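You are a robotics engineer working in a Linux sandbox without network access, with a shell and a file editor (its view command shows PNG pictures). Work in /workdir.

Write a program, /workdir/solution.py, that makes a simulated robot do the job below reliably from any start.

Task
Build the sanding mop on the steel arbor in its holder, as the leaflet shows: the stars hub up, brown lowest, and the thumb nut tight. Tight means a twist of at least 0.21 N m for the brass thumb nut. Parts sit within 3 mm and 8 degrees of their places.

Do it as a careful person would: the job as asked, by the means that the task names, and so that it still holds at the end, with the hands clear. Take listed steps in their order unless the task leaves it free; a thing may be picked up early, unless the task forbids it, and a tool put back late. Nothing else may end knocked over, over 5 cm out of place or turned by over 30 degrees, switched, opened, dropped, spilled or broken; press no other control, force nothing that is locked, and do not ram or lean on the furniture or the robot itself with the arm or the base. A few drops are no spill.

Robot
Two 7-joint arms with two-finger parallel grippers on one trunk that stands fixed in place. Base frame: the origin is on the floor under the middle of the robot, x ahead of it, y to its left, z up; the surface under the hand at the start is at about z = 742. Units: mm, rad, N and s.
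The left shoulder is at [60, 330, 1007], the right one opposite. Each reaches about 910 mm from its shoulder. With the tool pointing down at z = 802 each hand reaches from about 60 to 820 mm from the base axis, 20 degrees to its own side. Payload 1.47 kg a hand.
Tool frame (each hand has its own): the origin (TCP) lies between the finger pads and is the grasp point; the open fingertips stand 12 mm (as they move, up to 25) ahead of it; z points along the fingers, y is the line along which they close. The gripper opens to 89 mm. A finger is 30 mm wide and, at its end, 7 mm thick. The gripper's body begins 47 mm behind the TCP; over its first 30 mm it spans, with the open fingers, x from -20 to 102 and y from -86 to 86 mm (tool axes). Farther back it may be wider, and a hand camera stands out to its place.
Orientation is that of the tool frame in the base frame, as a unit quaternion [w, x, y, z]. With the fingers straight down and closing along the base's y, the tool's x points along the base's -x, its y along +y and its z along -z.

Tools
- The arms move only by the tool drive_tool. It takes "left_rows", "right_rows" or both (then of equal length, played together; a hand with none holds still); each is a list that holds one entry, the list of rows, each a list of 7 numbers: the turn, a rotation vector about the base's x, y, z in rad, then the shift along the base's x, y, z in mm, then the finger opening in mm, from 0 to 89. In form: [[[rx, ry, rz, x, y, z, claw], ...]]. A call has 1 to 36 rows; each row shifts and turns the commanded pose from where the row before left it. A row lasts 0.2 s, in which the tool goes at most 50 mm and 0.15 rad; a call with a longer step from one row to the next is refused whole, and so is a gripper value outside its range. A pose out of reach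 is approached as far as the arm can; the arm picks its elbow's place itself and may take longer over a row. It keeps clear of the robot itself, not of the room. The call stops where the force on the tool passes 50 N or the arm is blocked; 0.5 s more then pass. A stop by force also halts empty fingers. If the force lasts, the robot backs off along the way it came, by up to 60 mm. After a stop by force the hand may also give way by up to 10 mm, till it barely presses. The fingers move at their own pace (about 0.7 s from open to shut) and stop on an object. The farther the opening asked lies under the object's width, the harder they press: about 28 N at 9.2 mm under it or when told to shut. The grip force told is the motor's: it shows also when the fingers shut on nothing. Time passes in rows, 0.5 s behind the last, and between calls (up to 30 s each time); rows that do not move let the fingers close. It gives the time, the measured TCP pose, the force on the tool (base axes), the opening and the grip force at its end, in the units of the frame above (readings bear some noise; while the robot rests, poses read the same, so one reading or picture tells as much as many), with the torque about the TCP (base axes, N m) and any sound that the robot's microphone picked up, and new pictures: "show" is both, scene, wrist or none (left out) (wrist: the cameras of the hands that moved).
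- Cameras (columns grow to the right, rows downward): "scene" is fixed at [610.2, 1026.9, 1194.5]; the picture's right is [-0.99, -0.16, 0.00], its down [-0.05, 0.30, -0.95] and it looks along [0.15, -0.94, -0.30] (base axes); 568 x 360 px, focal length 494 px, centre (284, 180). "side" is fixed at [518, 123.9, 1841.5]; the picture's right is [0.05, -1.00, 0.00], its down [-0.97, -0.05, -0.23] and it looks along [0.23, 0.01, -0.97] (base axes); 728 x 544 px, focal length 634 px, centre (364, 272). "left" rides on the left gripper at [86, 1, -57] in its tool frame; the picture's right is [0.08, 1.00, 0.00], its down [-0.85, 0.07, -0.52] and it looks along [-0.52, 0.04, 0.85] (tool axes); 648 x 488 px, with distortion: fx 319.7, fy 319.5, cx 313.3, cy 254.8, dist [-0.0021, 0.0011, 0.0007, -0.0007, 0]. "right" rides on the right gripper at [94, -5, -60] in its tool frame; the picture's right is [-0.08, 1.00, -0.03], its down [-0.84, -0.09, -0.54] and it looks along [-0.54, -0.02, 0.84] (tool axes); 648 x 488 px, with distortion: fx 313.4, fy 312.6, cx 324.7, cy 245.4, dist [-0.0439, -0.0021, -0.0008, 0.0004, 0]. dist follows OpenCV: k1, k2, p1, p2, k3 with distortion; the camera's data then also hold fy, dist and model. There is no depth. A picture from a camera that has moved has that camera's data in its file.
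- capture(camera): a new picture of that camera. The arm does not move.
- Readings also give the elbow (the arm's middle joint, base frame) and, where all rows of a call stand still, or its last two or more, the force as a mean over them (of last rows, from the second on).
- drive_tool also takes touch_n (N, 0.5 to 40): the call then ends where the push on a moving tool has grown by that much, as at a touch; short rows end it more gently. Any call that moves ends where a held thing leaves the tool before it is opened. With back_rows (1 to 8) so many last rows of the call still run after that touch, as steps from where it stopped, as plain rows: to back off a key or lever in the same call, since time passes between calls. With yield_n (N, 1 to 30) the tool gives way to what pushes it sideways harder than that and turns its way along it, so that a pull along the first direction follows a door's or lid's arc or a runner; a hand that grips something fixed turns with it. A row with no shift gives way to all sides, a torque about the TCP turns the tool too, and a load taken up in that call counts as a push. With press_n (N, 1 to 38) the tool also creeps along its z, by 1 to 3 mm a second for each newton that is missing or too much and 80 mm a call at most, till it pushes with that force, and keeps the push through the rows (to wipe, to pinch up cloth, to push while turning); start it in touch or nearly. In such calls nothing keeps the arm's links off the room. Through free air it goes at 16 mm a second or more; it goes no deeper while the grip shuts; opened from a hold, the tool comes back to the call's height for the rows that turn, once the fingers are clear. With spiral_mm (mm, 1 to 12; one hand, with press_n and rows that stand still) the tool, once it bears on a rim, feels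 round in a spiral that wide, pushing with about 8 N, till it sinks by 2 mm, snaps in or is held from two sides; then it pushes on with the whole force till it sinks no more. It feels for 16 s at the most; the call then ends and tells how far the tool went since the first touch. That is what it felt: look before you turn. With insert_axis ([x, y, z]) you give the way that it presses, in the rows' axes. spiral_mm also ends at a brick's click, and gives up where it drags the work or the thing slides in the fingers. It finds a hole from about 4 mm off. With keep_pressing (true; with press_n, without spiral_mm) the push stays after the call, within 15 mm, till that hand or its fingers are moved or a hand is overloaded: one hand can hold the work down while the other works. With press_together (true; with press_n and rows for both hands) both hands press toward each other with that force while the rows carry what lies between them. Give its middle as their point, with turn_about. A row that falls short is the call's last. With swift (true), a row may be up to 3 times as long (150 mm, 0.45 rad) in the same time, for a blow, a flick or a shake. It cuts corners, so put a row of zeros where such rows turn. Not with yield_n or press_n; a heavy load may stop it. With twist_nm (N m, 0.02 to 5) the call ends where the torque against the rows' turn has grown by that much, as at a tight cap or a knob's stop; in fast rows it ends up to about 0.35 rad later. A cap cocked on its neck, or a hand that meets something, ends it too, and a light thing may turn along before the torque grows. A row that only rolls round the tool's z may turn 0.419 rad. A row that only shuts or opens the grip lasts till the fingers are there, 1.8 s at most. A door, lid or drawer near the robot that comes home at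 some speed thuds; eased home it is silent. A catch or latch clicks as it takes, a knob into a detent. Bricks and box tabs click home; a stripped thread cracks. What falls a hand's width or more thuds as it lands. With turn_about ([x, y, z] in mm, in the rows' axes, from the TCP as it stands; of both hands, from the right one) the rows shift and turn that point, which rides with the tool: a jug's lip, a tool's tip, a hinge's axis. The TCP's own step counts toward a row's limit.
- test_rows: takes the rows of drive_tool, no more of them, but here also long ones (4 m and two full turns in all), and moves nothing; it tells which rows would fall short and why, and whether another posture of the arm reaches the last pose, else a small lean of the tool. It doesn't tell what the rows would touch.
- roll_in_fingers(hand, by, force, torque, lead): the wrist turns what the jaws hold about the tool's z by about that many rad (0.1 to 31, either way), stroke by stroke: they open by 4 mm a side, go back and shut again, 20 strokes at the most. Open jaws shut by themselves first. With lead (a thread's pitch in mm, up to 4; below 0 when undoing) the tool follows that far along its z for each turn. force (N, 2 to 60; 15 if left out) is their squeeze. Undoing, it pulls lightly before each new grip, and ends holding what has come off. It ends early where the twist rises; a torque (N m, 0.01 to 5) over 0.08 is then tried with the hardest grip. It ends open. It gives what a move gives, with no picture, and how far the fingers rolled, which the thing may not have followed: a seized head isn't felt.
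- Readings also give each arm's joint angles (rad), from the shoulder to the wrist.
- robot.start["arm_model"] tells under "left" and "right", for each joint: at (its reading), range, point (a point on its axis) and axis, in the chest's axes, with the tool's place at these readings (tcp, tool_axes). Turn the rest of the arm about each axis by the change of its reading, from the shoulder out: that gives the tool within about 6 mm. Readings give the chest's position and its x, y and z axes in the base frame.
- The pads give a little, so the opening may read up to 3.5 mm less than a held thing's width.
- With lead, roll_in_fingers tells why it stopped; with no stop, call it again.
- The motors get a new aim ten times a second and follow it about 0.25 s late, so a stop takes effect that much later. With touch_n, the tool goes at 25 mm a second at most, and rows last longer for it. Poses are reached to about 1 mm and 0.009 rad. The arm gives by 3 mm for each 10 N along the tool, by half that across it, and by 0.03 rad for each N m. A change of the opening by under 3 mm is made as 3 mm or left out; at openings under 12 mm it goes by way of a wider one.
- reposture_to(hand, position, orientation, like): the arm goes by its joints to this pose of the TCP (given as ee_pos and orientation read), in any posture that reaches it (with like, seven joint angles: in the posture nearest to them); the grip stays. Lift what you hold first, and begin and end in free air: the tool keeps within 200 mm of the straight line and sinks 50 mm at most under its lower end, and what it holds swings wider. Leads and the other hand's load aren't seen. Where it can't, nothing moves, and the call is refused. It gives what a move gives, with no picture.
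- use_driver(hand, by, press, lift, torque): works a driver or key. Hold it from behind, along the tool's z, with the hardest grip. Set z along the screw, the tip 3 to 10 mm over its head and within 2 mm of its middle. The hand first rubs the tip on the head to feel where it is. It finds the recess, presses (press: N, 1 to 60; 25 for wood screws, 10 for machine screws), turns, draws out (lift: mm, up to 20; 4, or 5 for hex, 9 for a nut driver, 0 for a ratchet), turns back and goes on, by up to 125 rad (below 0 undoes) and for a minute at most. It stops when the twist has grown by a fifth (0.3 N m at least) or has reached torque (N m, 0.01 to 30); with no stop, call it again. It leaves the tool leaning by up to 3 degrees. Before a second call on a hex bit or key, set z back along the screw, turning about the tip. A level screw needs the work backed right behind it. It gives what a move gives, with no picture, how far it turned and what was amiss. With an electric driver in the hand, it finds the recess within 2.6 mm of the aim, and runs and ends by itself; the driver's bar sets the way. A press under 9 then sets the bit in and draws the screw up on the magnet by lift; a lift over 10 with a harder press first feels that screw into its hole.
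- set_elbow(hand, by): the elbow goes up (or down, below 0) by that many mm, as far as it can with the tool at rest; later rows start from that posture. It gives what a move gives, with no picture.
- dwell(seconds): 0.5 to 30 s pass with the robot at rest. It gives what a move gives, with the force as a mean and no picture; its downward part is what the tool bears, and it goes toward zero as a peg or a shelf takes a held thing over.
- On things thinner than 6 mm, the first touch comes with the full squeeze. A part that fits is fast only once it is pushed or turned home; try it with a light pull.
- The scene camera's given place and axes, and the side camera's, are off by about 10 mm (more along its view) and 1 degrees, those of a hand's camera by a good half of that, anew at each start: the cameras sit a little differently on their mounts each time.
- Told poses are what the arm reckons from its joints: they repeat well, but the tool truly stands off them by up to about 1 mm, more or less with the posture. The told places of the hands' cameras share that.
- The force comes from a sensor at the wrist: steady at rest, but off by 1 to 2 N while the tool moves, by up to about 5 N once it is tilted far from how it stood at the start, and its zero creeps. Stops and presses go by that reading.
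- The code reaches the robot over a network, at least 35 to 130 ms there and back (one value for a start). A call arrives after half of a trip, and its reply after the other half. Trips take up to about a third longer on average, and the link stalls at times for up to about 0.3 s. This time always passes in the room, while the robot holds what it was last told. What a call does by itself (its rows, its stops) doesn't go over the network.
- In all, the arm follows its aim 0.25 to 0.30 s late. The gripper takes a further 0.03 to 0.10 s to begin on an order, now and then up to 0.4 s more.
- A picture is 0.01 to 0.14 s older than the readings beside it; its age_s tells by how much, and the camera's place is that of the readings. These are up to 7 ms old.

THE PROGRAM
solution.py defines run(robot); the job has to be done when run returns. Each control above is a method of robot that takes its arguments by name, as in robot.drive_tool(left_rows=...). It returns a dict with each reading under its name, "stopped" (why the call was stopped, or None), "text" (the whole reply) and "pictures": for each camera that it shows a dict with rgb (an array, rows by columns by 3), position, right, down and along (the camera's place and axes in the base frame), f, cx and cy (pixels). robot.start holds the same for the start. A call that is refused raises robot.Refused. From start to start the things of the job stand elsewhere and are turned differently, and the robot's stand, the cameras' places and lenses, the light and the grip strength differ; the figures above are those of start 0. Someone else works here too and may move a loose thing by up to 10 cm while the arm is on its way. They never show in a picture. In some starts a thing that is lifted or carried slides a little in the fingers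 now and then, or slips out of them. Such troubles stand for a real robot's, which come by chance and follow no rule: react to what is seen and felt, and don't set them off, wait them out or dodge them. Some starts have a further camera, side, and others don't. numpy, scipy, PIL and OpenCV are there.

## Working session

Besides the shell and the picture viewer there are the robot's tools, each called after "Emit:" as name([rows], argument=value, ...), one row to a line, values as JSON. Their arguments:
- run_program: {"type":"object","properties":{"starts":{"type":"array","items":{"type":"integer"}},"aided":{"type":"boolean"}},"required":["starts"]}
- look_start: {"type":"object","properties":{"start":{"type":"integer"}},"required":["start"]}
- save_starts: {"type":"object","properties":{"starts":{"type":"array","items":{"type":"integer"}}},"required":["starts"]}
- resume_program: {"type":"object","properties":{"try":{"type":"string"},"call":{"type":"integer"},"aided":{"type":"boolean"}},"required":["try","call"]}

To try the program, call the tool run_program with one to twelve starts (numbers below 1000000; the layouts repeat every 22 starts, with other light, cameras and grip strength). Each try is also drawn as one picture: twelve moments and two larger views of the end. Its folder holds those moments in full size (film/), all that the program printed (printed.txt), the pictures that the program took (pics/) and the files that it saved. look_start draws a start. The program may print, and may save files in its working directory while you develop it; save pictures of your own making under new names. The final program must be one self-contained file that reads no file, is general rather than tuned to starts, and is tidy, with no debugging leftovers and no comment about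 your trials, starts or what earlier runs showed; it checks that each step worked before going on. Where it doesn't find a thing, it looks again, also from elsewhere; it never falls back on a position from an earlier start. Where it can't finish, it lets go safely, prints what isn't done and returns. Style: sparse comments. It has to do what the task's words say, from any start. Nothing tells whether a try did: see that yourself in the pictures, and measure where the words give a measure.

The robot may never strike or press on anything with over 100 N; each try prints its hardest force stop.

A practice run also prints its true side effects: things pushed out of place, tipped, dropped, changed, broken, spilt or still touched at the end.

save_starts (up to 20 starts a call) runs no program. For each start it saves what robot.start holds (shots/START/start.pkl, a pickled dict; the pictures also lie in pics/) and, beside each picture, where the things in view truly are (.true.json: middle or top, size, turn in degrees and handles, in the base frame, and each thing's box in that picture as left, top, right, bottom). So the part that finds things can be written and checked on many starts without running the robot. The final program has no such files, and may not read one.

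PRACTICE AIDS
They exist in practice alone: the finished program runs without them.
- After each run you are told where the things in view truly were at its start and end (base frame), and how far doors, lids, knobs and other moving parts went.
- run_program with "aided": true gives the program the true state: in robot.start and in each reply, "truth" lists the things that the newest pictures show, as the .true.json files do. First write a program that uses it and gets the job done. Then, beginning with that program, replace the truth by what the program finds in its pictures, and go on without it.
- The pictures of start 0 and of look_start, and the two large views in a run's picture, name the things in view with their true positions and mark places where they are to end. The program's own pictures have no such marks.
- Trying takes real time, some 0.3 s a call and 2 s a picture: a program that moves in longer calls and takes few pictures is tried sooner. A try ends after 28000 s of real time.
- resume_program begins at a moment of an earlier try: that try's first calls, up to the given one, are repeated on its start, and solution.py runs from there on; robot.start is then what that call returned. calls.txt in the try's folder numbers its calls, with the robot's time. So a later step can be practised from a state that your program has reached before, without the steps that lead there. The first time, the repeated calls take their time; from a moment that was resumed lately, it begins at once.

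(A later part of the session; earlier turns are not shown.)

```bash
cd /workdir && mkdir -p dev && cat > dev/truth.py <<'E'
import pickle,json,glob,numpy as np
def truth(i):
    th={}
    for f in glob.glob(f'/workdir/shots/{i}/pics/*.true.json'):
        for t in json.load(open(f))['things']:
            th[(t['name'],tuple(t['centre']))]=t
    return [th[k] for k in sorted(th)]
def start(i): return pickle.load(open(f'/workdir/shots/{i}/start.pkl','rb'))
E
cat > /tmp/a.py <<'E'
import sys; sys.path.insert(0,'/workdir/dev')
from truth import *
import cv2
for i in list(range(20,40)):
    s=start(i)
    print(i,list(s['pictures']),s['left_ee_pos'],s['right_ee_pos'], s['chest position'])
    print('   ',[(t['name'].split()[0],t['centre'][:2]) for t in truth(i)])
print([t for t in truth(1) if 'arbor' in t['name']])
for cam in ['side','scene','left']:
  for b in range(2):
    ims=[]
    for i in range(b*12,b*12+12):
        p=start(i)['pictures'].get(cam)
        im=cv2.resize(p['rgb'],(500,375),interpolation=cv2.INTER_AREA)[:,:,::-1].copy() if p else np.zeros((375,500,3),np.uint8)
        cv2.putText(im,str(i),(5,25),0,0.8,(255,0,255),2); ims.append(im)
    cv2.imwrite(f'/tmp/m_{cam}{b}.png',np.vstack([np.hstack(ims[k*4:k*4+4]) for k in range(3)]))
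for i in range(40):
    print(i,{c:(p['rgb'].shape[:2],p['f']) for c,p in start(i)['pictures'].items()})
E
python3 /tmp/a.py
```

```text
20 ['scene', 'right', 'left', 'side'] [417.7, 334.4, 1093.2] [388.7, -48.6, 1050.9] [-0.0, 0.2, 1007.3]
    [('brass', [699.0, 254.0]), ('brown', [664.0, 459.0]), ('metal', [423.0, 153.0]), ('metal', [699.0, 105.0]), ('orange', [497.0, 469.0]), ('red', [460.0, 8.0]), ('steel', [597.0, 127.0]), ('wooden', [470.0, 276.0]), ('wooden', [715.0, 178.0]), ('wooden', [764.0, -25.0]), ('yellow', [522.0, -142.0])]
21 ['scene', 'right', 'left', 'side'] [438.1, 497.6, 1127.6] [389.3, 41.9, 1060.7] [-0.1, -0.1, 1007.0]
    [('brass', [778.0, 60.0]), ('brown', [496.0, 106.0]), ('metal', [427.0, 369.0]), ('metal', [538.0, 274.0]), ('orange', [622.0, 173.0]), ('red', [687.0, 659.0]), ('steel', [595.0, 381.0]), ('wooden', [646.0, 498.0]), ('wooden', [674.0, 318.0]), ('wooden', [697.0, 522.0]), ('yellow', [383.0, 597.0])]
22 ['scene', 'right', 'left', 'side'] [361.1, 151.3, 1084.0] [364.4, -143.3, 1116.6] [-0.1, 0.2, 1007.1]
    [('brass', [892.0, -69.0]), ('brown', [849.0, -138.0]), ('metal', [650.0, -91.0]), ('metal', [805.0, -300.0]), ('orange', [1029.0, 78.0]), ('red', [1044.0, 267.0]), ('wooden', [664.0, 122.0]), ('wooden', [700.0, 203.0]), ('wooden', [721.0, 31.0]), ('yellow', [894.0, 184.0])]
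23 ['scene', 'right', 'left', 'side'] [391.2, 247.2, 1094.5] [450.2, -110.0, 1037.8] [0.0, -0.0, 1006.8]
    [('brass', [544.0, 351.0]), ('brown', [814.0, 578.0]), ('metal', [533.0, 106.0]), ('metal', [711.0, 119.0]), ('orange', [758.0, 353.0]), ('red', [510.0, 263.0]), ('steel', [677.0, 251.0]), ('wooden', [674.0, -12.0]), ('wooden', [674.0, 444.0]), ('wooden', [692.0, 47.0]), ('yellow', [612.0, 563.0])]
24 ['scene', 'right', 'left', 'side'] [411.6, 437.7, 1061.2] [319.3, 23.5, 1147.3] [0.1, 0.0, 1006.9]
    [('brass', [572.0, 405.0]), ('brown', [380.0, 569.0]), ('metal', [456.0, 453.0]), ('metal', [671.0, 259.0]), ('orange', [425.0, 249.0]), ('red', [676.0, 526.0]), ('steel', [560.0, 307.0]), ('wooden', [449.0, 138.0]), ('wooden', [582.0, 546.0]), ('wooden', [688.0, 406.0]), ('yellow', [532.0, 109.0])]
25 ['scene', 'right', 'left', 'side'] [352.5, 401.2, 1098.9] [391.0, 25.6, 1109.7] [0.0, -0.1, 1006.8]
    [('brass', [472.0, 213.0]), ('brown', [500.0, 525.0]), ('metal', [425.0, 431.0]), ('metal', [564.0, 27.0]), ('orange', [447.0, 87.0]), ('red', [661.0, 623.0]), ('steel', [578.0, 280.0]), ('wooden', [419.0, 319.0]), ('wooden', [616.0, 469.0]), ('wooden', [649.0, 387.0]), ('yellow', [627.0, 138.0])]
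26 ['scene', 'right', 'left', 'side'] [394.3, 290.5, 1149.8] [381.0, -88.1, 1109.6] [-0.2, 0.1, 1007.1]
    [('brass', [660.0, -44.0]), ('brown', [482.0, 317.0]), ('metal', [497.0, 172.0]), ('metal', [560.0, 179.0]), ('orange', [671.0, 289.0]), ('red', [374.0, 25.0]), ('steel', [584.0, 79.0]), ('wooden', [526.0, -50.0]), ('wooden', [647.0, 146.0]), ('wooden', [699.0, 75.0]), ('yellow', [572.0, -195.0])]
27 ['scene', 'right', 'left', 'side'] [435.4, 470.2, 1037.1] [462.5, -12.3, 1112.3] [0.0, 0.1, 1007.0]
    [('brass', [720.0, 312.0]), ('brown', [691.0, 28.0]), ('metal', [457.0, 261.0]), ('metal', [672.0, 433.0]), ('orange', [701.0, 534.0]), ('red', [569.0, -48.0]), ('steel', [575.0, 260.0]), ('wooden', [316.0, 158.0]), ('wooden', [473.0, 181.0]), ('wooden', [585.0, 163.0]), ('yellow', [446.0, 387.0])]
28 ['scene', 'right', 'left', 'side'] [458.7, 473.6, 1115.9] [384.2, 75.7, 1098.2] [-0.2, 0.1, 1007.0]
    [('brass', [564.0, 322.0]), ('brown', [640.0, 568.0]), ('metal', [507.0, 262.0]), ('metal', [688.0, 438.0]), ('orange', [543.0, 691.0]), ('red', [702.0, 240.0]), ('steel', [578.0, 412.0]), ('wooden', [372.0, 463.0]), ('wooden', [439.0, 461.0]), ('wooden', [523.0, 517.0]), ('yellow', [348.0, 206.0])]
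29 ['scene', 'right', 'left', 'side'] [359.7, 154.4, 1095.2] [378.3, -101.1, 1139.0] [0.1, -0.2, 1007.1]
    [('brass', [670.0, 190.0]), ('brown', [533.0, 324.0]), ('metal', [492.0, 186.0]), ('metal', [666.0, 13.0]), ('orange', [684.0, -114.0]), ('red', [508.0, -76.0]), ('steel', [559.0, 81.0]), ('wooden', [582.0, -18.0]), ('wooden', [604.0, 215.0]), ('wooden', [630.0, -212.0]), ('yellow', [716.0, 400.0])]
30 ['scene', 'right', 'left', 'side'] [320.5, 427.5, 1138.6] [390.7, 25.2, 1085.5] [-0.2, -0.1, 1007.0]
    [('brass', [359.0, 301.0]), ('brown', [734.0, 547.0]), ('metal', [429.0, 151.0]), ('metal', [453.0, 442.0]), ('orange', [669.0, 87.0]), ('red', [353.0, 179.0]), ('steel', [580.0, 294.0]), ('wooden', [647.0, 254.0]), ('wooden', [694.0, 311.0]), ('wooden', [697.0, 387.0]), ('yellow', [541.0, 146.0])]
31 ['scene', 'right', 'left', 'side'] [345.9, 520.0, 1151.3] [390.2, 31.9, 1105.0] [0.1, 0.0, 1007.1]
    [('brass', [587.0, 214.0]), ('brown', [452.0, 154.0]), ('metal', [591.0, 427.0]), ('metal', [773.0, 390.0]), ('orange', [742.0, 140.0]), ('red', [789.0, 480.0]), ('wooden', [498.0, 536.0]), ('wooden', [606.0, 129.0]), ('wooden', [701.0, 256.0]), ('yellow', [592.0, 607.0])]
32 ['scene', 'right', 'left', 'side'] [318.0, 636.3, 1102.2] [384.5, -74.4, 1075.4] [0.2, -0.1, 1006.9]
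    [('brass', [453.0, -56.0]), ('brown', [648.0, 388.0]), ('metal', [600.0, 154.0]), ('metal', [676.0, 128.0]), ('orange', [559.0, -130.0]), ('red', [405.0, 320.0]), ('steel', [568.0, 84.0]), ('wooden', [371.0, 19.0]), ('wooden', [424.0, 95.0]), ('wooden', [711.0, -75.0]), ('yellow', [689.0, 23.0])]
33 ['scene', 'right', 'left', 'side'] [348.6, 178.3, 1131.1] [385.4, -68.7, 1120.0] [-0.2, -0.1, 1007.1]
    [('brass', [670.0, -94.0]), ('brown', [659.0, -231.0]), ('metal', [656.0, 164.0]), ('metal', [709.0, 151.0]), ('orange', [400.0, 258.0]), ('red', [691.0, 261.0]), ('steel', [582.0, 46.0]), ('wooden', [477.0, 92.0]), ('wooden', [559.0, 191.0]), ('wooden', [678.0, -28.0]), ('yellow', [550.0, -93.0])]
34 ['scene', 'right', 'left', 'side'] [343.4, 451.9, 1104.6] [387.2, 58.7, 1099.2] [0.0, 0.1, 1006.9]
    [('brass', [592.0, 216.0]), ('brown', [660.0, 561.0]), ('metal', [459.0, 355.0]), ('metal', [707.0, 450.0]), ('orange', [769.0, 665.0]), ('red', [698.0, 82.0]), ('steel', [658.0, 364.0]), ('wooden', [523.0, 479.0]), ('wooden', [590.0, 353.0]), ('wooden', [711.0, 258.0]), ('yellow', [397.0, 263.0])]
35 ['scene', 'right', 'left', 'side'] [415.8, 518.1, 1058.9] [460.3, 47.4, 1039.2] [0.0, -0.1, 1006.8]
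    [('brass', [664.0, 199.0]), ('brown', [688.0, 524.0]), ('metal', [462.0, 219.0]), ('metal', [516.0, 366.0]), ('orange', [594.0, 102.0]), ('red', [556.0, 517.0]), ('steel', [571.0, 299.0]), ('wooden', [386.0, 275.0]), ('wooden', [665.0, 340.0]), ('wooden', [723.0, 396.0]), ('yellow', [441.0, 104.0])]
36 ['scene', 'right', 'left', 'side'] [376.3, 546.2, 1091.9] [385.2, 72.2, 1137.7] [0.1, 0.0, 1007.0]
    [('brass', [483.0, 164.0]), ('brown', [585.0, 45.0]), ('metal', [478.0, 395.0]), ('metal', [601.0, 408.0]), ('orange', [489.0, 257.0]), ('red', [794.0, 557.0]), ('wooden', [494.0, 481.0]), ('wooden', [657.0, 141.0]), ('wooden', [732.0, 366.0]), ('yellow', [531.0, 572.0])]
37 ['scene', 'right', 'left', 'side'] [368.6, 500.6, 1146.8] [385.5, 68.2, 1133.1] [-0.1, 0.2, 1006.9]
    [('brass', [683.0, 449.0]), ('brown', [480.0, 240.0]), ('metal', [392.0, 469.0]), ('metal', [549.0, 623.0]), ('orange', [387.0, 592.0]), ('red', [691.0, 209.0]), ('steel', [557.0, 443.0]), ('wooden', [492.0, 592.0]), ('wooden', [570.0, 305.0]), ('wooden', [572.0, 516.0]), ('yellow', [605.0, 764.0])]
38 ['scene', 'right', 'left', 'side'] [356.1, 407.1, 1092.9] [386.4, 63.1, 1089.4] [-0.1, 0.0, 1006.9]
    [('brass', [421.0, 254.0]), ('brown', [507.0, 59.0]), ('metal', [488.0, 243.0]), ('metal', [573.0, 461.0]), ('orange', [645.0, 598.0]), ('red', [716.0, 199.0]), ('steel', [578.0, 326.0]), ('wooden', [424.0, 380.0]), ('wooden', [679.0, 334.0]), ('wooden', [702.0, 432.0]), ('yellow', [472.0, 507.0])]
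39 ['scene', 'right', 'left', 'side'] [404.5, 496.9, 1073.0] [462.8, 4.8, 1045.1] [0.1, -0.0, 1006.9]
    [('brass', [473.0, 474.0]), ('brown', [603.0, 178.0]), ('metal', [490.0, 175.0]), ('metal', [671.0, 353.0]), ('orange', [399.0, 370.0]), ('red', [617.0, 547.0]), ('steel', [581.0, 391.0]), ('wooden', [478.0, 604.0]), ('wooden', [683.0, 445.0]), ('wooden', [704.0, 59.0]), ('yellow', [717.0, 226.0])]
[{'name': 'steel arbor', 'centre': [677.0, 251.0, 827.0], 'size': [19.0, 22.0, 152.0], 'yaw': -100.0, 'tilt': 0, 'foot_top_z': [751.0, 903.0], 'box': [275, 267, 293, 336]}]
0 {'scene': ((360, 568), 494.5), 'right': ((488, 648), 313.4), 'left': ((488, 648), 319.7), 'side': ((544, 728), 633.9)}
1 {'scene': ((360, 568), 478.7), 'right': ((488, 648), 309.2), 'left': ((488, 648), 300.9), 'side': ((544, 728), 675.6)}
2 {'scene': ((360, 568), 458.2), 'right': ((488, 648), 296.3), 'left': ((488, 648), 338.7), 'side': ((544, 728), 625.6)}
3 {'scene': ((360, 568), 433.9), 'right': ((488, 648), 296.2), 'left': ((488, 648), 293.1), 'side': ((544, 728), 613.9)}
4 {'scene': ((360, 568), 438.1), 'right': ((488, 648), 313.3), 'left': ((488, 648), 256.5), 'side': ((544, 728), 747.3)}
5 {'scene': ((360, 568), 465.7), 'right': ((488, 648), 299.5), 'left': ((488, 648), 253.4), 'side': ((544, 728), 509.3)}
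6 {'scene': ((360, 568), 480.9), 'right': ((488, 648), 311.6), 'left': ((488, 648), 263.5), 'side': ((544, 728), 666.2)}
7 {'scene': ((360, 568), 494.5), 'right': ((488, 648), 319.7), 'left': ((488, 648), 256.7), 'side': ((544, 728), 747.3)}
8 {'scene': ((360, 568), 486.3), 'right': ((488, 648), 312.4), 'left': ((488, 648), 316.1), 'side': ((544, 728), 681.3)}
9 {'scene': ((360, 568), 491.6), 'right': ((488, 648), 310.1), 'left': ((488, 648), 297.0), 'side': ((544, 728), 747.3)}
10 {'scene': ((360, 568), 442.5), 'right': ((488, 648), 322.9), 'left': ((488, 648), 309.4), 'side': ((544, 728), 564.2)}
11 {'scene': ((360, 568), 494.5), 'right': ((488, 648), 261.3), 'left': ((488, 648), 277.1), 'side': ((544, 728), 648.3)}
12 {'scene': ((360, 568), 454.6), 'right': ((488, 648), 318.7), 'left': ((488, 648), 327.1), 'side': ((544, 728), 556.4)}
13 {'scene': ((360, 568), 494.5), 'right': ((488, 648), 277.7), 'left': ((488, 648), 304.0), 'side': ((544, 728), 744.6)}
14 {'scene': ((360, 568), 490.6), 'right': ((488, 648), 308.3), 'left': ((488, 648), 317.9), 'side': ((544, 728), 684.6)}
15 {'scene': ((360, 568), 399.8), 'right': ((488, 648), 314.3), 'left': ((488, 648), 290.4), 'side': ((544, 728), 747.3)}
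16 {'scene': ((360, 568), 441.9), 'right': ((488, 648), 345.0), 'left': ((488, 648), 290.2), 'side': ((544, 728), 747.3)}
17 {'scene': ((360, 568), 484.5), 'right': ((488, 648), 304.2), 'left': ((488, 648), 305.5), 'side': ((544, 728), 576.8)}
18 {'scene': ((360, 568), 494.5), 'right': ((488, 648), 301.5), 'left': ((488, 648), 305.0), 'side': ((544, 728), 646.0)}
19 {'scene': ((360, 568), 494.5), 'right': ((488, 648), 317.1), 'left': ((488, 648), 310.5), 'side': ((544, 728), 662.8)}
20 {'scene': ((360, 568), 397.9), 'right': ((488, 648), 271.6), 'left': ((488, 648), 314.7), 'side': ((544, 728), 706.7)}
21 {'scene': ((360, 568), 491.6), 'right': ((488, 648), 312.6), 'left': ((488, 648), 284.4), 'side': ((544, 728), 747.3)}
22 {'scene': ((360, 568), 488.4), 'right': ((488, 648), 315.6), 'left': ((488, 648), 265.4), 'side': ((544, 728), 668.9)}
23 {'scene': ((360, 568), 479.8), 'right': ((488, 648), 352.5), 'left': ((488, 648), 273.5), 'side': ((544, 728), 570.5)}
24 {'scene': ((360, 568), 457.6), 'right': ((488, 648), 296.4), 'left': ((488, 648), 336.9), 'side': ((544, 728), 611.4)}
25 {'scene': ((360, 568), 423.6), 'right': ((488, 648), 301.9), 'left': ((488, 648), 301.2), 'side': ((544, 728), 605.1)}
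26 {'scene': ((360, 568), 439.4), 'right': ((488, 648), 283.4), 'left': ((488, 648), 303.7), 'side': ((544, 728), 647.3)}
27 {'scene': ((360, 568), 494.5), 'right': ((488, 648), 250.0), 'left': ((488, 648), 295.1), 'side': ((544, 728), 561.4)}
28 {'scene': ((360, 568), 463.2), 'right': ((488, 648), 256.0), 'left': ((488, 648), 304.2), 'side': ((544, 728), 674.4)}
29 {'scene': ((360, 568), 458.5), 'right': ((488, 648), 313.3), 'left': ((488, 648), 248.8), 'side': ((544, 728), 617.0)}
30 {'scene': ((360, 568), 494.5), 'right': ((488, 648), 302.1), 'left': ((488, 648), 303.4), 'side': ((544, 728), 693.0)}
31 {'scene': ((360, 568), 475.1), 'right': ((488, 648), 264.0), 'left': ((488, 648), 289.9), 'side': ((544, 728), 670.5)}
32 {'scene': ((360, 568), 433.6), 'right': ((488, 648), 254.5), 'left': ((488, 648), 267.9), 'side': ((544, 728), 747.3)}
33 {'scene': ((360, 568), 494.5), 'right': ((488, 648), 282.5), 'left': ((488, 648), 326.2), 'side': ((544, 728), 618.7)}
34 {'scene': ((360, 568), 478.6), 'right': ((488, 648), 329.1), 'left': ((488, 648), 277.3), 'side': ((544, 728), 593.1)}
35 {'scene': ((360, 568), 460.5), 'right': ((488, 648), 246.0), 'left': ((488, 648), 307.3), 'side': ((544, 728), 747.3)}
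36 {'scene': ((360, 568), 474.6), 'right': ((488, 648), 277.2), 'left': ((488, 648), 272.8), 'side': ((544, 728), 640.8)}
37 {'scene': ((360, 568), 494.5), 'right': ((488, 648), 318.2), 'left': ((488, 648), 275.5), 'side': ((544, 728), 747.3)}
38 {'scene': ((360, 568), 485.4), 'right': ((488, 648), 275.3), 'left': ((488, 648), 293.4), 'side': ((544, 728), 625.4)}
39 {'scene': ((360, 568), 494.5), 'right': ((488, 648), 278.4), 'left': ((488, 648), 320.6), 'side': ((544, 728), 609.1)}
```

View /tmp/m_side0.png

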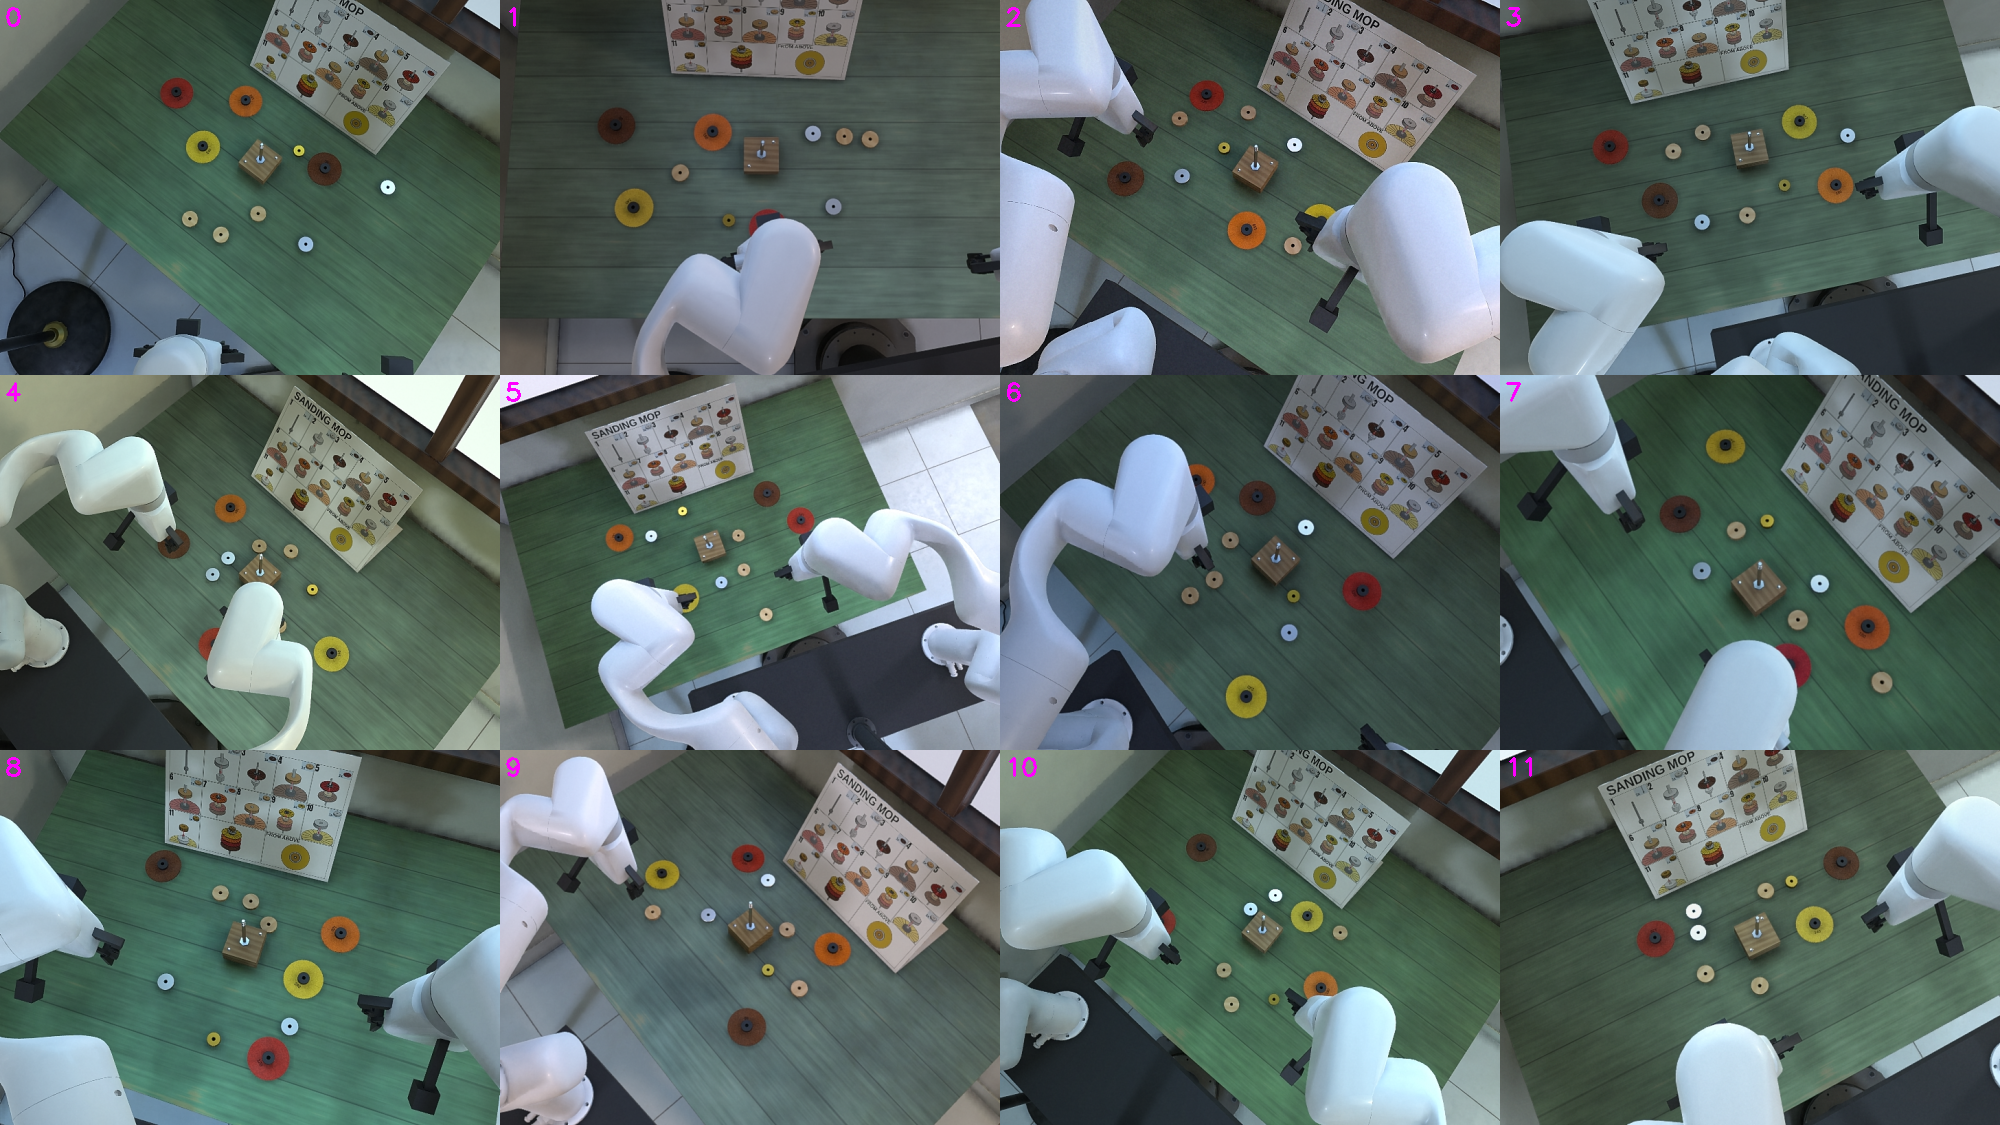

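View /tmp/m_side1.png

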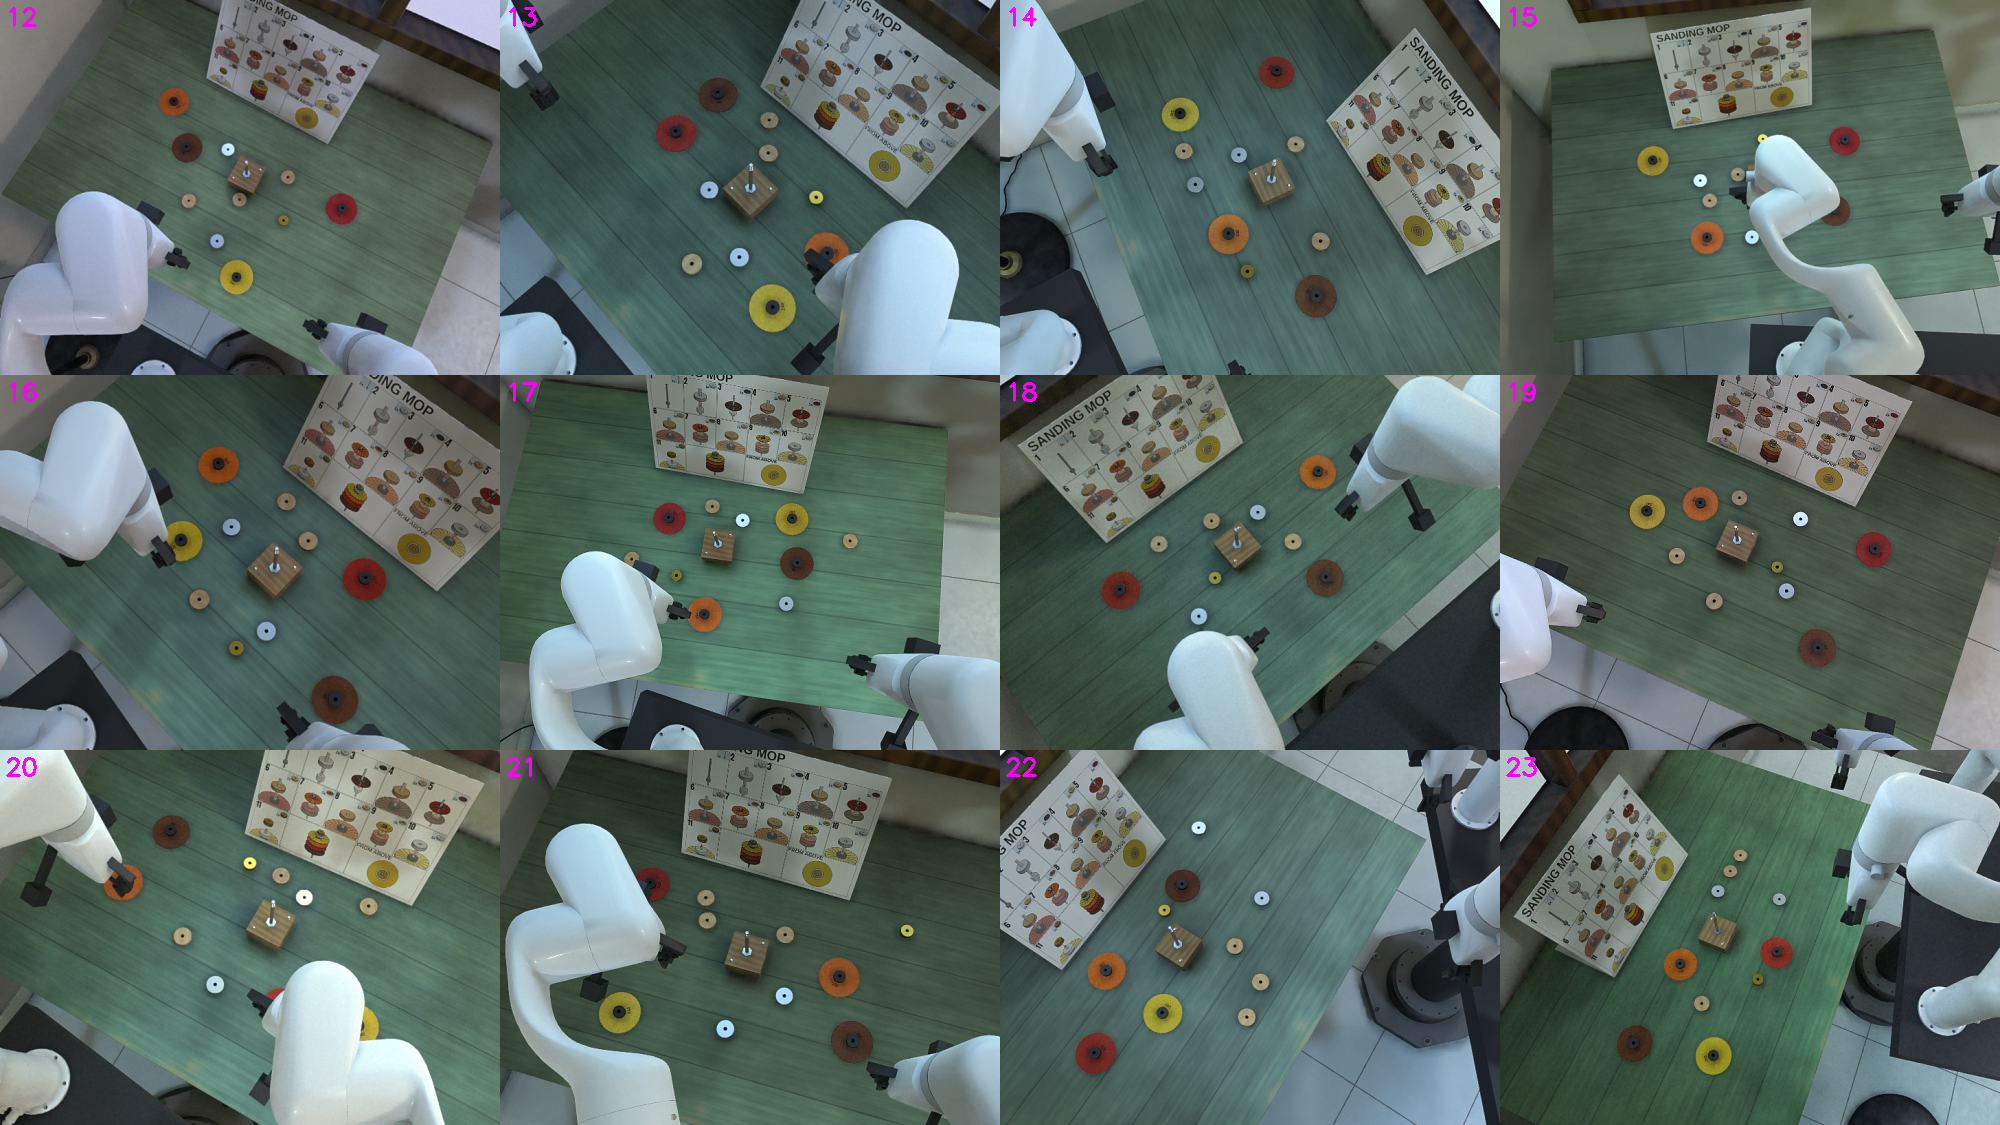

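View /tmp/m_scene0.png

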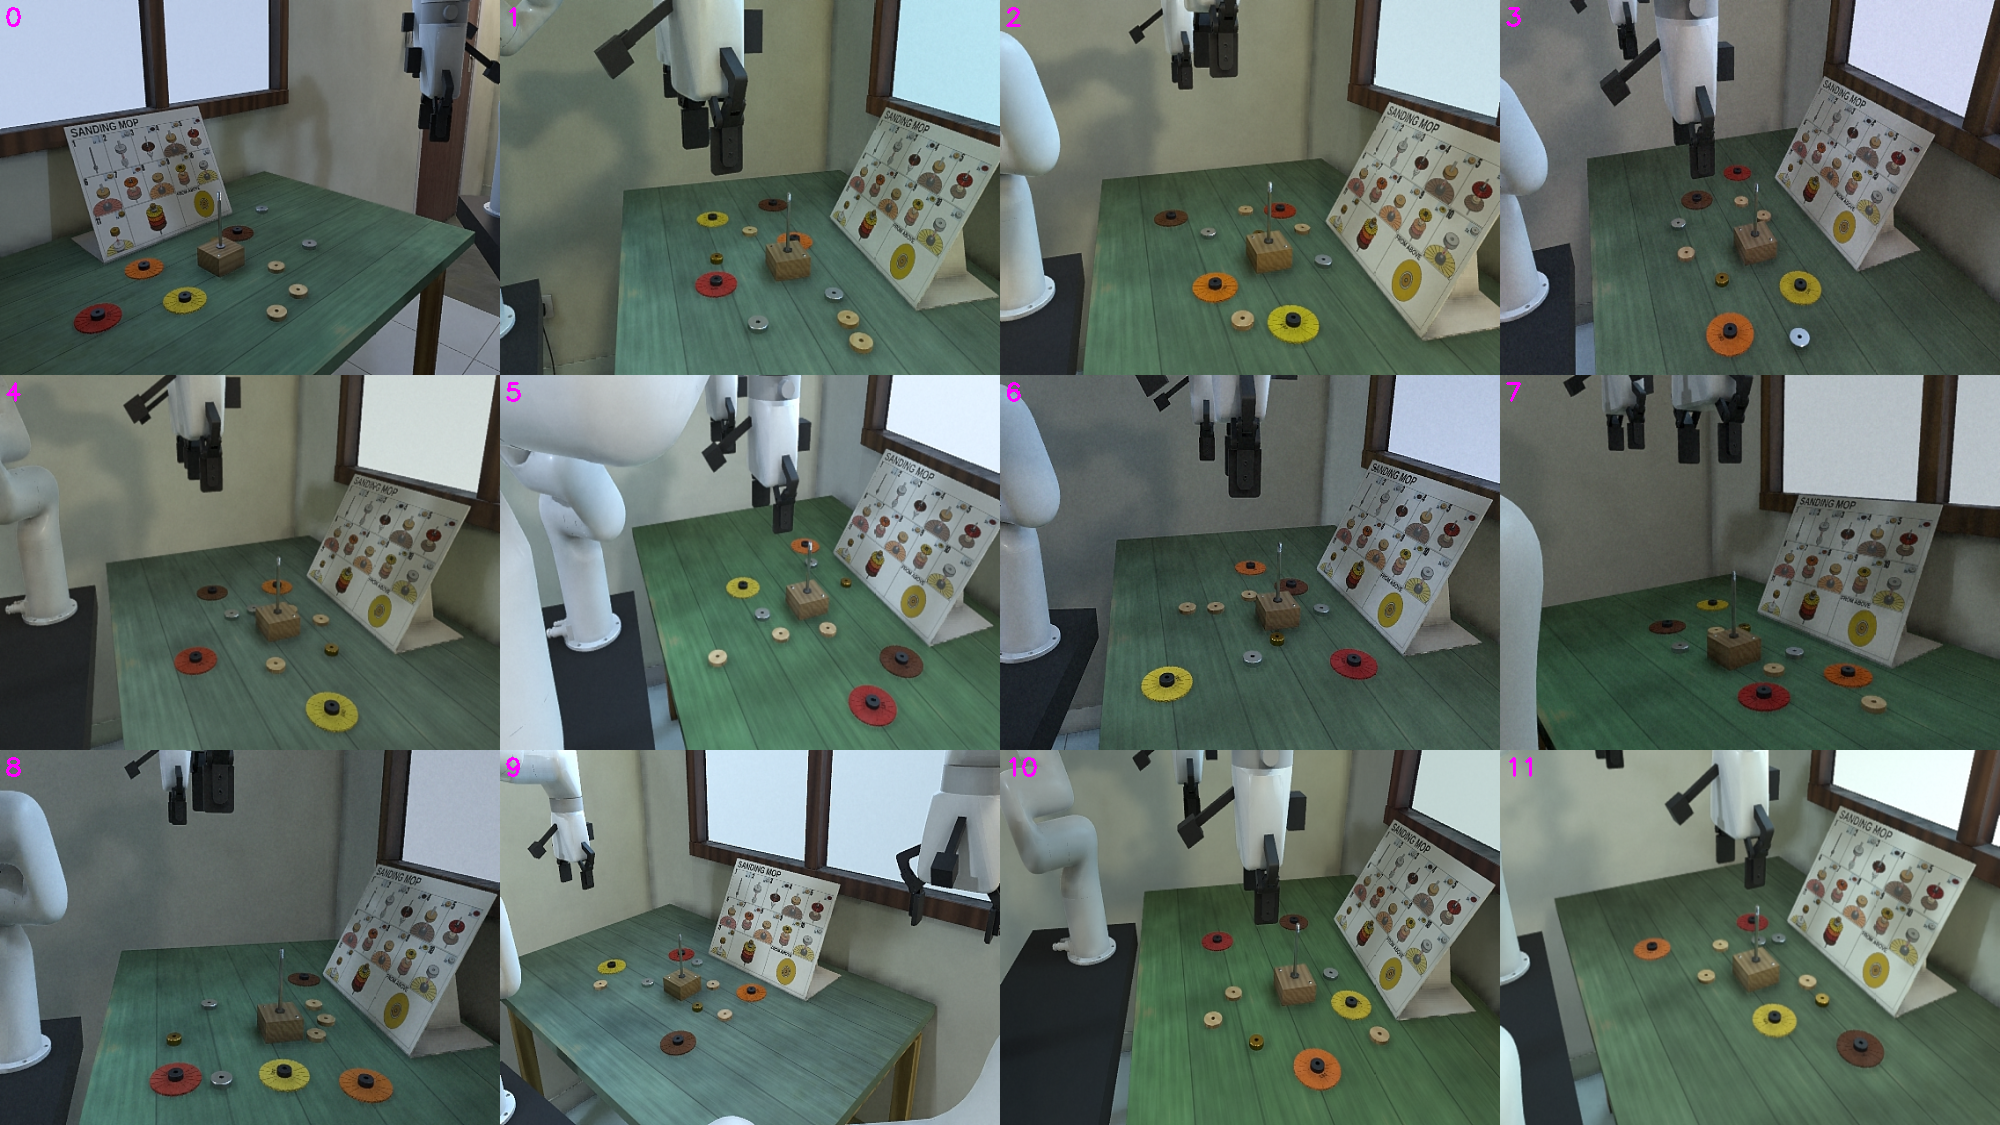

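```bash
cd /workdir && cat > dev/base.py <<'E'
import math, pickle
import numpy as np
import cv2
from scipy.spatial.transform import Rotation as Rot

def quat_to_mat(q):
    return Rot.from_quat([q[1], q[2], q[3], q[0]]).as_matrix()
def tool_axes(yaw, tilt=0.0):
    return Rot.from_euler('z', yaw).as_matrix() @ Rot.from_euler('y', -tilt).as_matrix() @ np.diag([-1.0, 1.0, -1.0])
class Rig:
    def __init__(s, robot):
        s.robot=robot; s.last=robot.start; s.claw={'left':89.,'right':89.}; s.log=[]
    def pose(s,h):
        return np.array(s.last[h+'_ee_pos'],float), quat_to_mat(s.last[h+'_orientation'])
    def drive(s,h,rows,**kw):
        r=s.robot.drive_tool(**{h+'_rows':[[[float(v) for v in x] for x in rows]]},**kw); s.last=r; s.claw[h]=rows[-1][6]
        return r
    def move(s,h,p,R=None,claw=None,step=40.,**kw):
        p0,R0=s.pose(h)
        rv=np.zeros(3) if R is None else Rot.from_matrix(R@R0.T).as_rotvec()
        d=np.array(p,float)-p0
        n=max(1,math.ceil(np.linalg.norm(d)/step),math.ceil(np.linalg.norm(rv)/0.14))
        c=s.claw[h] if claw is None else claw
        rows=[[*(rv/n),*(d/n),c]]*n
        for i in range(0,n,36):
            r=s.drive(h,rows[i:i+36],**kw)
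            if r['stopped']: break
        print('move',h,np.round(p,1),'->',r[h+'_ee_pos'],r[h+'_orientation'],'F',r[h+'_force'],'w',r[h+'_width'],r[h+'_gripper_force'],r['stopped'])
        return r
    def snap(s,cam,tag=''):
        r=s.robot.capture(camera=cam)
        s.log.append((tag,cam,r['pictures'][cam],{k:v for k,v in s.last.items() if k!='pictures'},r.get('truth')))
        return r
    def save(s):
        pickle.dump(s.log,open('log.pkl','wb'))
E
cat > dev/e1.py <<'E'
def run(robot):
    g=Rig(robot)
    print(robot.start['truth'])
    h='left'
    yaw=0.0
    # leaflet
    r=g.move(h,[600,480,1050],tool_axes(0,0.3))
    print(r['text']); print([k for k in r])
    g.move(h,[720,320,1000],tool_axes(0,0.35)); r=g.snap(h,'leaf'); print(r['text'],list(r))
    g.move(h,[780,320,980],tool_axes(0,0.35)); g.snap(h,'leaf')
    g.move(h,[760,320,900],tool_axes(0,0.35)); g.snap(h,'leaf')
    g.move(h,[760,320,1000],tool_axes(0,0.35))
    g.move(h,[560,307,1000],tool_axes(0,0)); g.snap(h,'arbor')
    g.move(h,[560,307,930],tool_axes(0,0)); g.snap(h,'arbor')
    g.move(h,[560,307,890],tool_axes(0,0),step=10); g.snap(h,'arbor'); g.snap('scene')
    r=g.move(h,[560,307,820],step=3,touch_n=4); print(r['text']); g.snap(h,'arbor'); g.snap('scene')
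    g.move(h,[560,307,960])
    for p in [(456,453),(380,569),(582,546),(572,405)]:
        g.move(h,[*p,960],tool_axes(0,0),claw=60)
        g.move(h,[*p,850],tool_axes(0,0)); g.snap(h,'part')
        if p[1]>420:
            g.move(h,[*p,785],tool_axes(0,0)); g.snap(h,'part')
        g.move(h,[*p,960],tool_axes(0,0))
    p=(480,540)
    g.move(h,[*p,960],tool_axes(0,0))
    for c in [89,60,50,40,30,20,0]:
        g.move(h,[*p,785],tool_axes(0,0),claw=c)
        g.drive(h,[[0,0,0,0,0,0,c]]*2)
        r=g.move(h,[*p,740],step=2,touch_n=3)
        r=robot.dwell(seconds=0.5); g.last=r; print(c,r[h+'_ee_pos'],r[h+'_force'],r[h+'_width'])
        g.move(h,[*p,785])
    g.save()
E
cat dev/base.py dev/e1.py > solution.py
```

```text
(no output)
```

Emit:
run_program(starts=[2], aided=true)

```text
start 2: the program ran to its end; ended at 101 s after 77 calls; force stops 0; side effects: none; picture: runs/003_start2/film.png
truly, at the start (base frame, mm): metal flange middle [456.0, 453.0, 747.0], turned 11.0 degrees; brown sanding star middle [380.0, 569.0, 748.0], turned -165.0 degrees; wooden spacer middle [688.0, 406.0, 746.0], turned -74.0 degrees; red sanding star middle [676.0, 526.0, 748.0], turned -78.0 degrees; wooden spacer middle [449.0, 138.0, 746.0], turned 51.0 degrees; orange sanding star middle [425.0, 249.0, 748.0], turned 52.0 degrees; wooden spacer middle [582.0, 546.0, 746.0], turned 119.0 degrees; yellow sanding star middle [532.0, 109.0, 748.0], turned -77.0 degrees; metal flange middle [671.0, 259.0, 747.0], turned -73.0 degrees; brass thumb nut middle [572.0, 405.0, 748.0], turned 167.0 degrees; steel arbor middle [560.0, 307.0, 823.0], turned -91.0 degrees
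truly, at the end (base frame, mm): metal flange middle [456.0, 453.0, 747.0], turned 11.0 degrees; brown sanding star middle [380.0, 569.0, 748.0], turned -165.0 degrees; wooden spacer middle [688.0, 406.0, 746.0], turned -74.0 degrees; red sanding star middle [676.0, 526.0, 748.0], turned -78.0 degrees; wooden spacer middle [449.0, 138.0, 746.0], turned 51.0 degrees; orange sanding star middle [425.0, 249.0, 748.0], turned 52.0 degrees; wooden spacer middle [582.0, 546.0, 746.0], turned 119.0 degrees; yellow sanding star middle [532.0, 109.0, 748.0], turned -77.0 degrees; metal flange middle [671.0, 259.0, 747.0], turned -73.0 degrees; brass thumb nut middle [572.0, 405.0, 748.0], turned 167.0 degrees; steel arbor middle [560.0, 307.0, 823.0], turned -91.0 degrees
0, 0.0] F [0.0, -0.1, 0.3] w 50.0 0.0 stopped in row 12 (left hand): the force on the tool changed by as much as was asked; the commanded pose now lies on the row's line, as far along as the tool got
50 [480.1, 540.2, 764.7] [0.1, 0.0, 0.2] 50.0
move left [480 540 785] -> [480.1, 539.3, 785.0] [0.001, -0.004, 1.0, 0.0] F [-0.1, 0.0, 0.1] w 50.0 0.0 None
move left [480 540 785] -> [479.7, 540.7, 785.2] [0.001, 0.001, 1.0, 0.0] F [0.1, 0.0, 0.1] w 40.0 0.1 None
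move left [480 540 740] -> [479.9, 540.6, 765.9] [0.001, 0.001, 1.0, 0.0] F [-0.2, -0.1, 0.5] w 40.0 0.0 stopped in row 12 (left hand): the force on the tool changed by as much as was asked; the commanded pose now lies on the row's line, as far along as the tool got
40 [480.0, 540.7, 765.9] [0.0, 0.1, 0.4] 40.0
move left [480 540 785] -> [479.0, 539.8, 785.3] [0.001, 0.0, 1.0, 0.001] F [-0.4, -0.5, -0.1] w 40.0 0.1 None
move left [480 540 785] -> [480.8, 539.8, 784.7] [-0.003, 0.001, 1.0, 0.002] F [0.1, 0.1, 0.1] w 30.0 0.3 None
move left [480 540 740] -> [480.6, 540.6, 767.0] [-0.003, 0.001, 1.0, 0.002] F [-0.1, 0.1, 0.1] w 30.0 0.1 stopped in row 11 (left hand): the force on the tool changed by as much as was asked; the commanded pose now lies on the row's line, as far along as the tool got
30 [480.6, 540.7, 767.1] [0.0, -0.1, 0.2] 30.0
move left [480 540 785] -> [480.0, 538.9, 784.6] [-0.003, 0.001, 1.0, 0.0] F [0.4, -0.8, -0.1] w 30.0 0.0 None
move left [480 540 785] -> [480.0, 540.4, 785.5] [0.003, 0.001, 1.0, 0.002] F [0.0, 0.0, 0.0] w 20.0 0.1 None
move left [480 540 740] -> [480.7, 540.4, 767.2] [0.003, 0.002, 1.0, 0.002] F [0.0, -0.2, 0.2] w 20.0 0.1 stopped in row 11 (left hand): the force on the tool changed by as much as was asked; the commanded pose now lies on the row's line, as far along as the tool got
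20 [480.6, 540.4, 767.2] [0.1, 0.1, 0.2] 20.0
move left [480 540 785] -> [479.4, 539.4, 784.5] [0.003, 0.001, 1.0, 0.002] F [0.1, -0.3, 0.3] w 20.0 0.0 None
move left [480 540 785] -> [479.8, 540.4, 785.4] [-0.004, 0.001, 1.0, -0.001] F [0.1, 0.0, 0.4] w 0.0 22.5 None
move left [480 540 740] -> [480.3, 540.7, 766.3] [-0.003, 0.001, 1.0, -0.001] F [0.0, 0.0, 0.1] w 0.0 22.6 stopped in row 12 (left hand): the force on the tool changed by as much as was asked; the commanded pose now lies on the row's line, as far along as the tool got
0 [480.4, 540.6, 766.3] [-0.2, 0.0, 0.0] 0.0
move left [480 540 785] -> [480.0, 540.0, 784.9] [-0.003, 0.001, 1.0, -0.001] F [0.0, 0.1, -0.1] w 0.0 23.1 None
```

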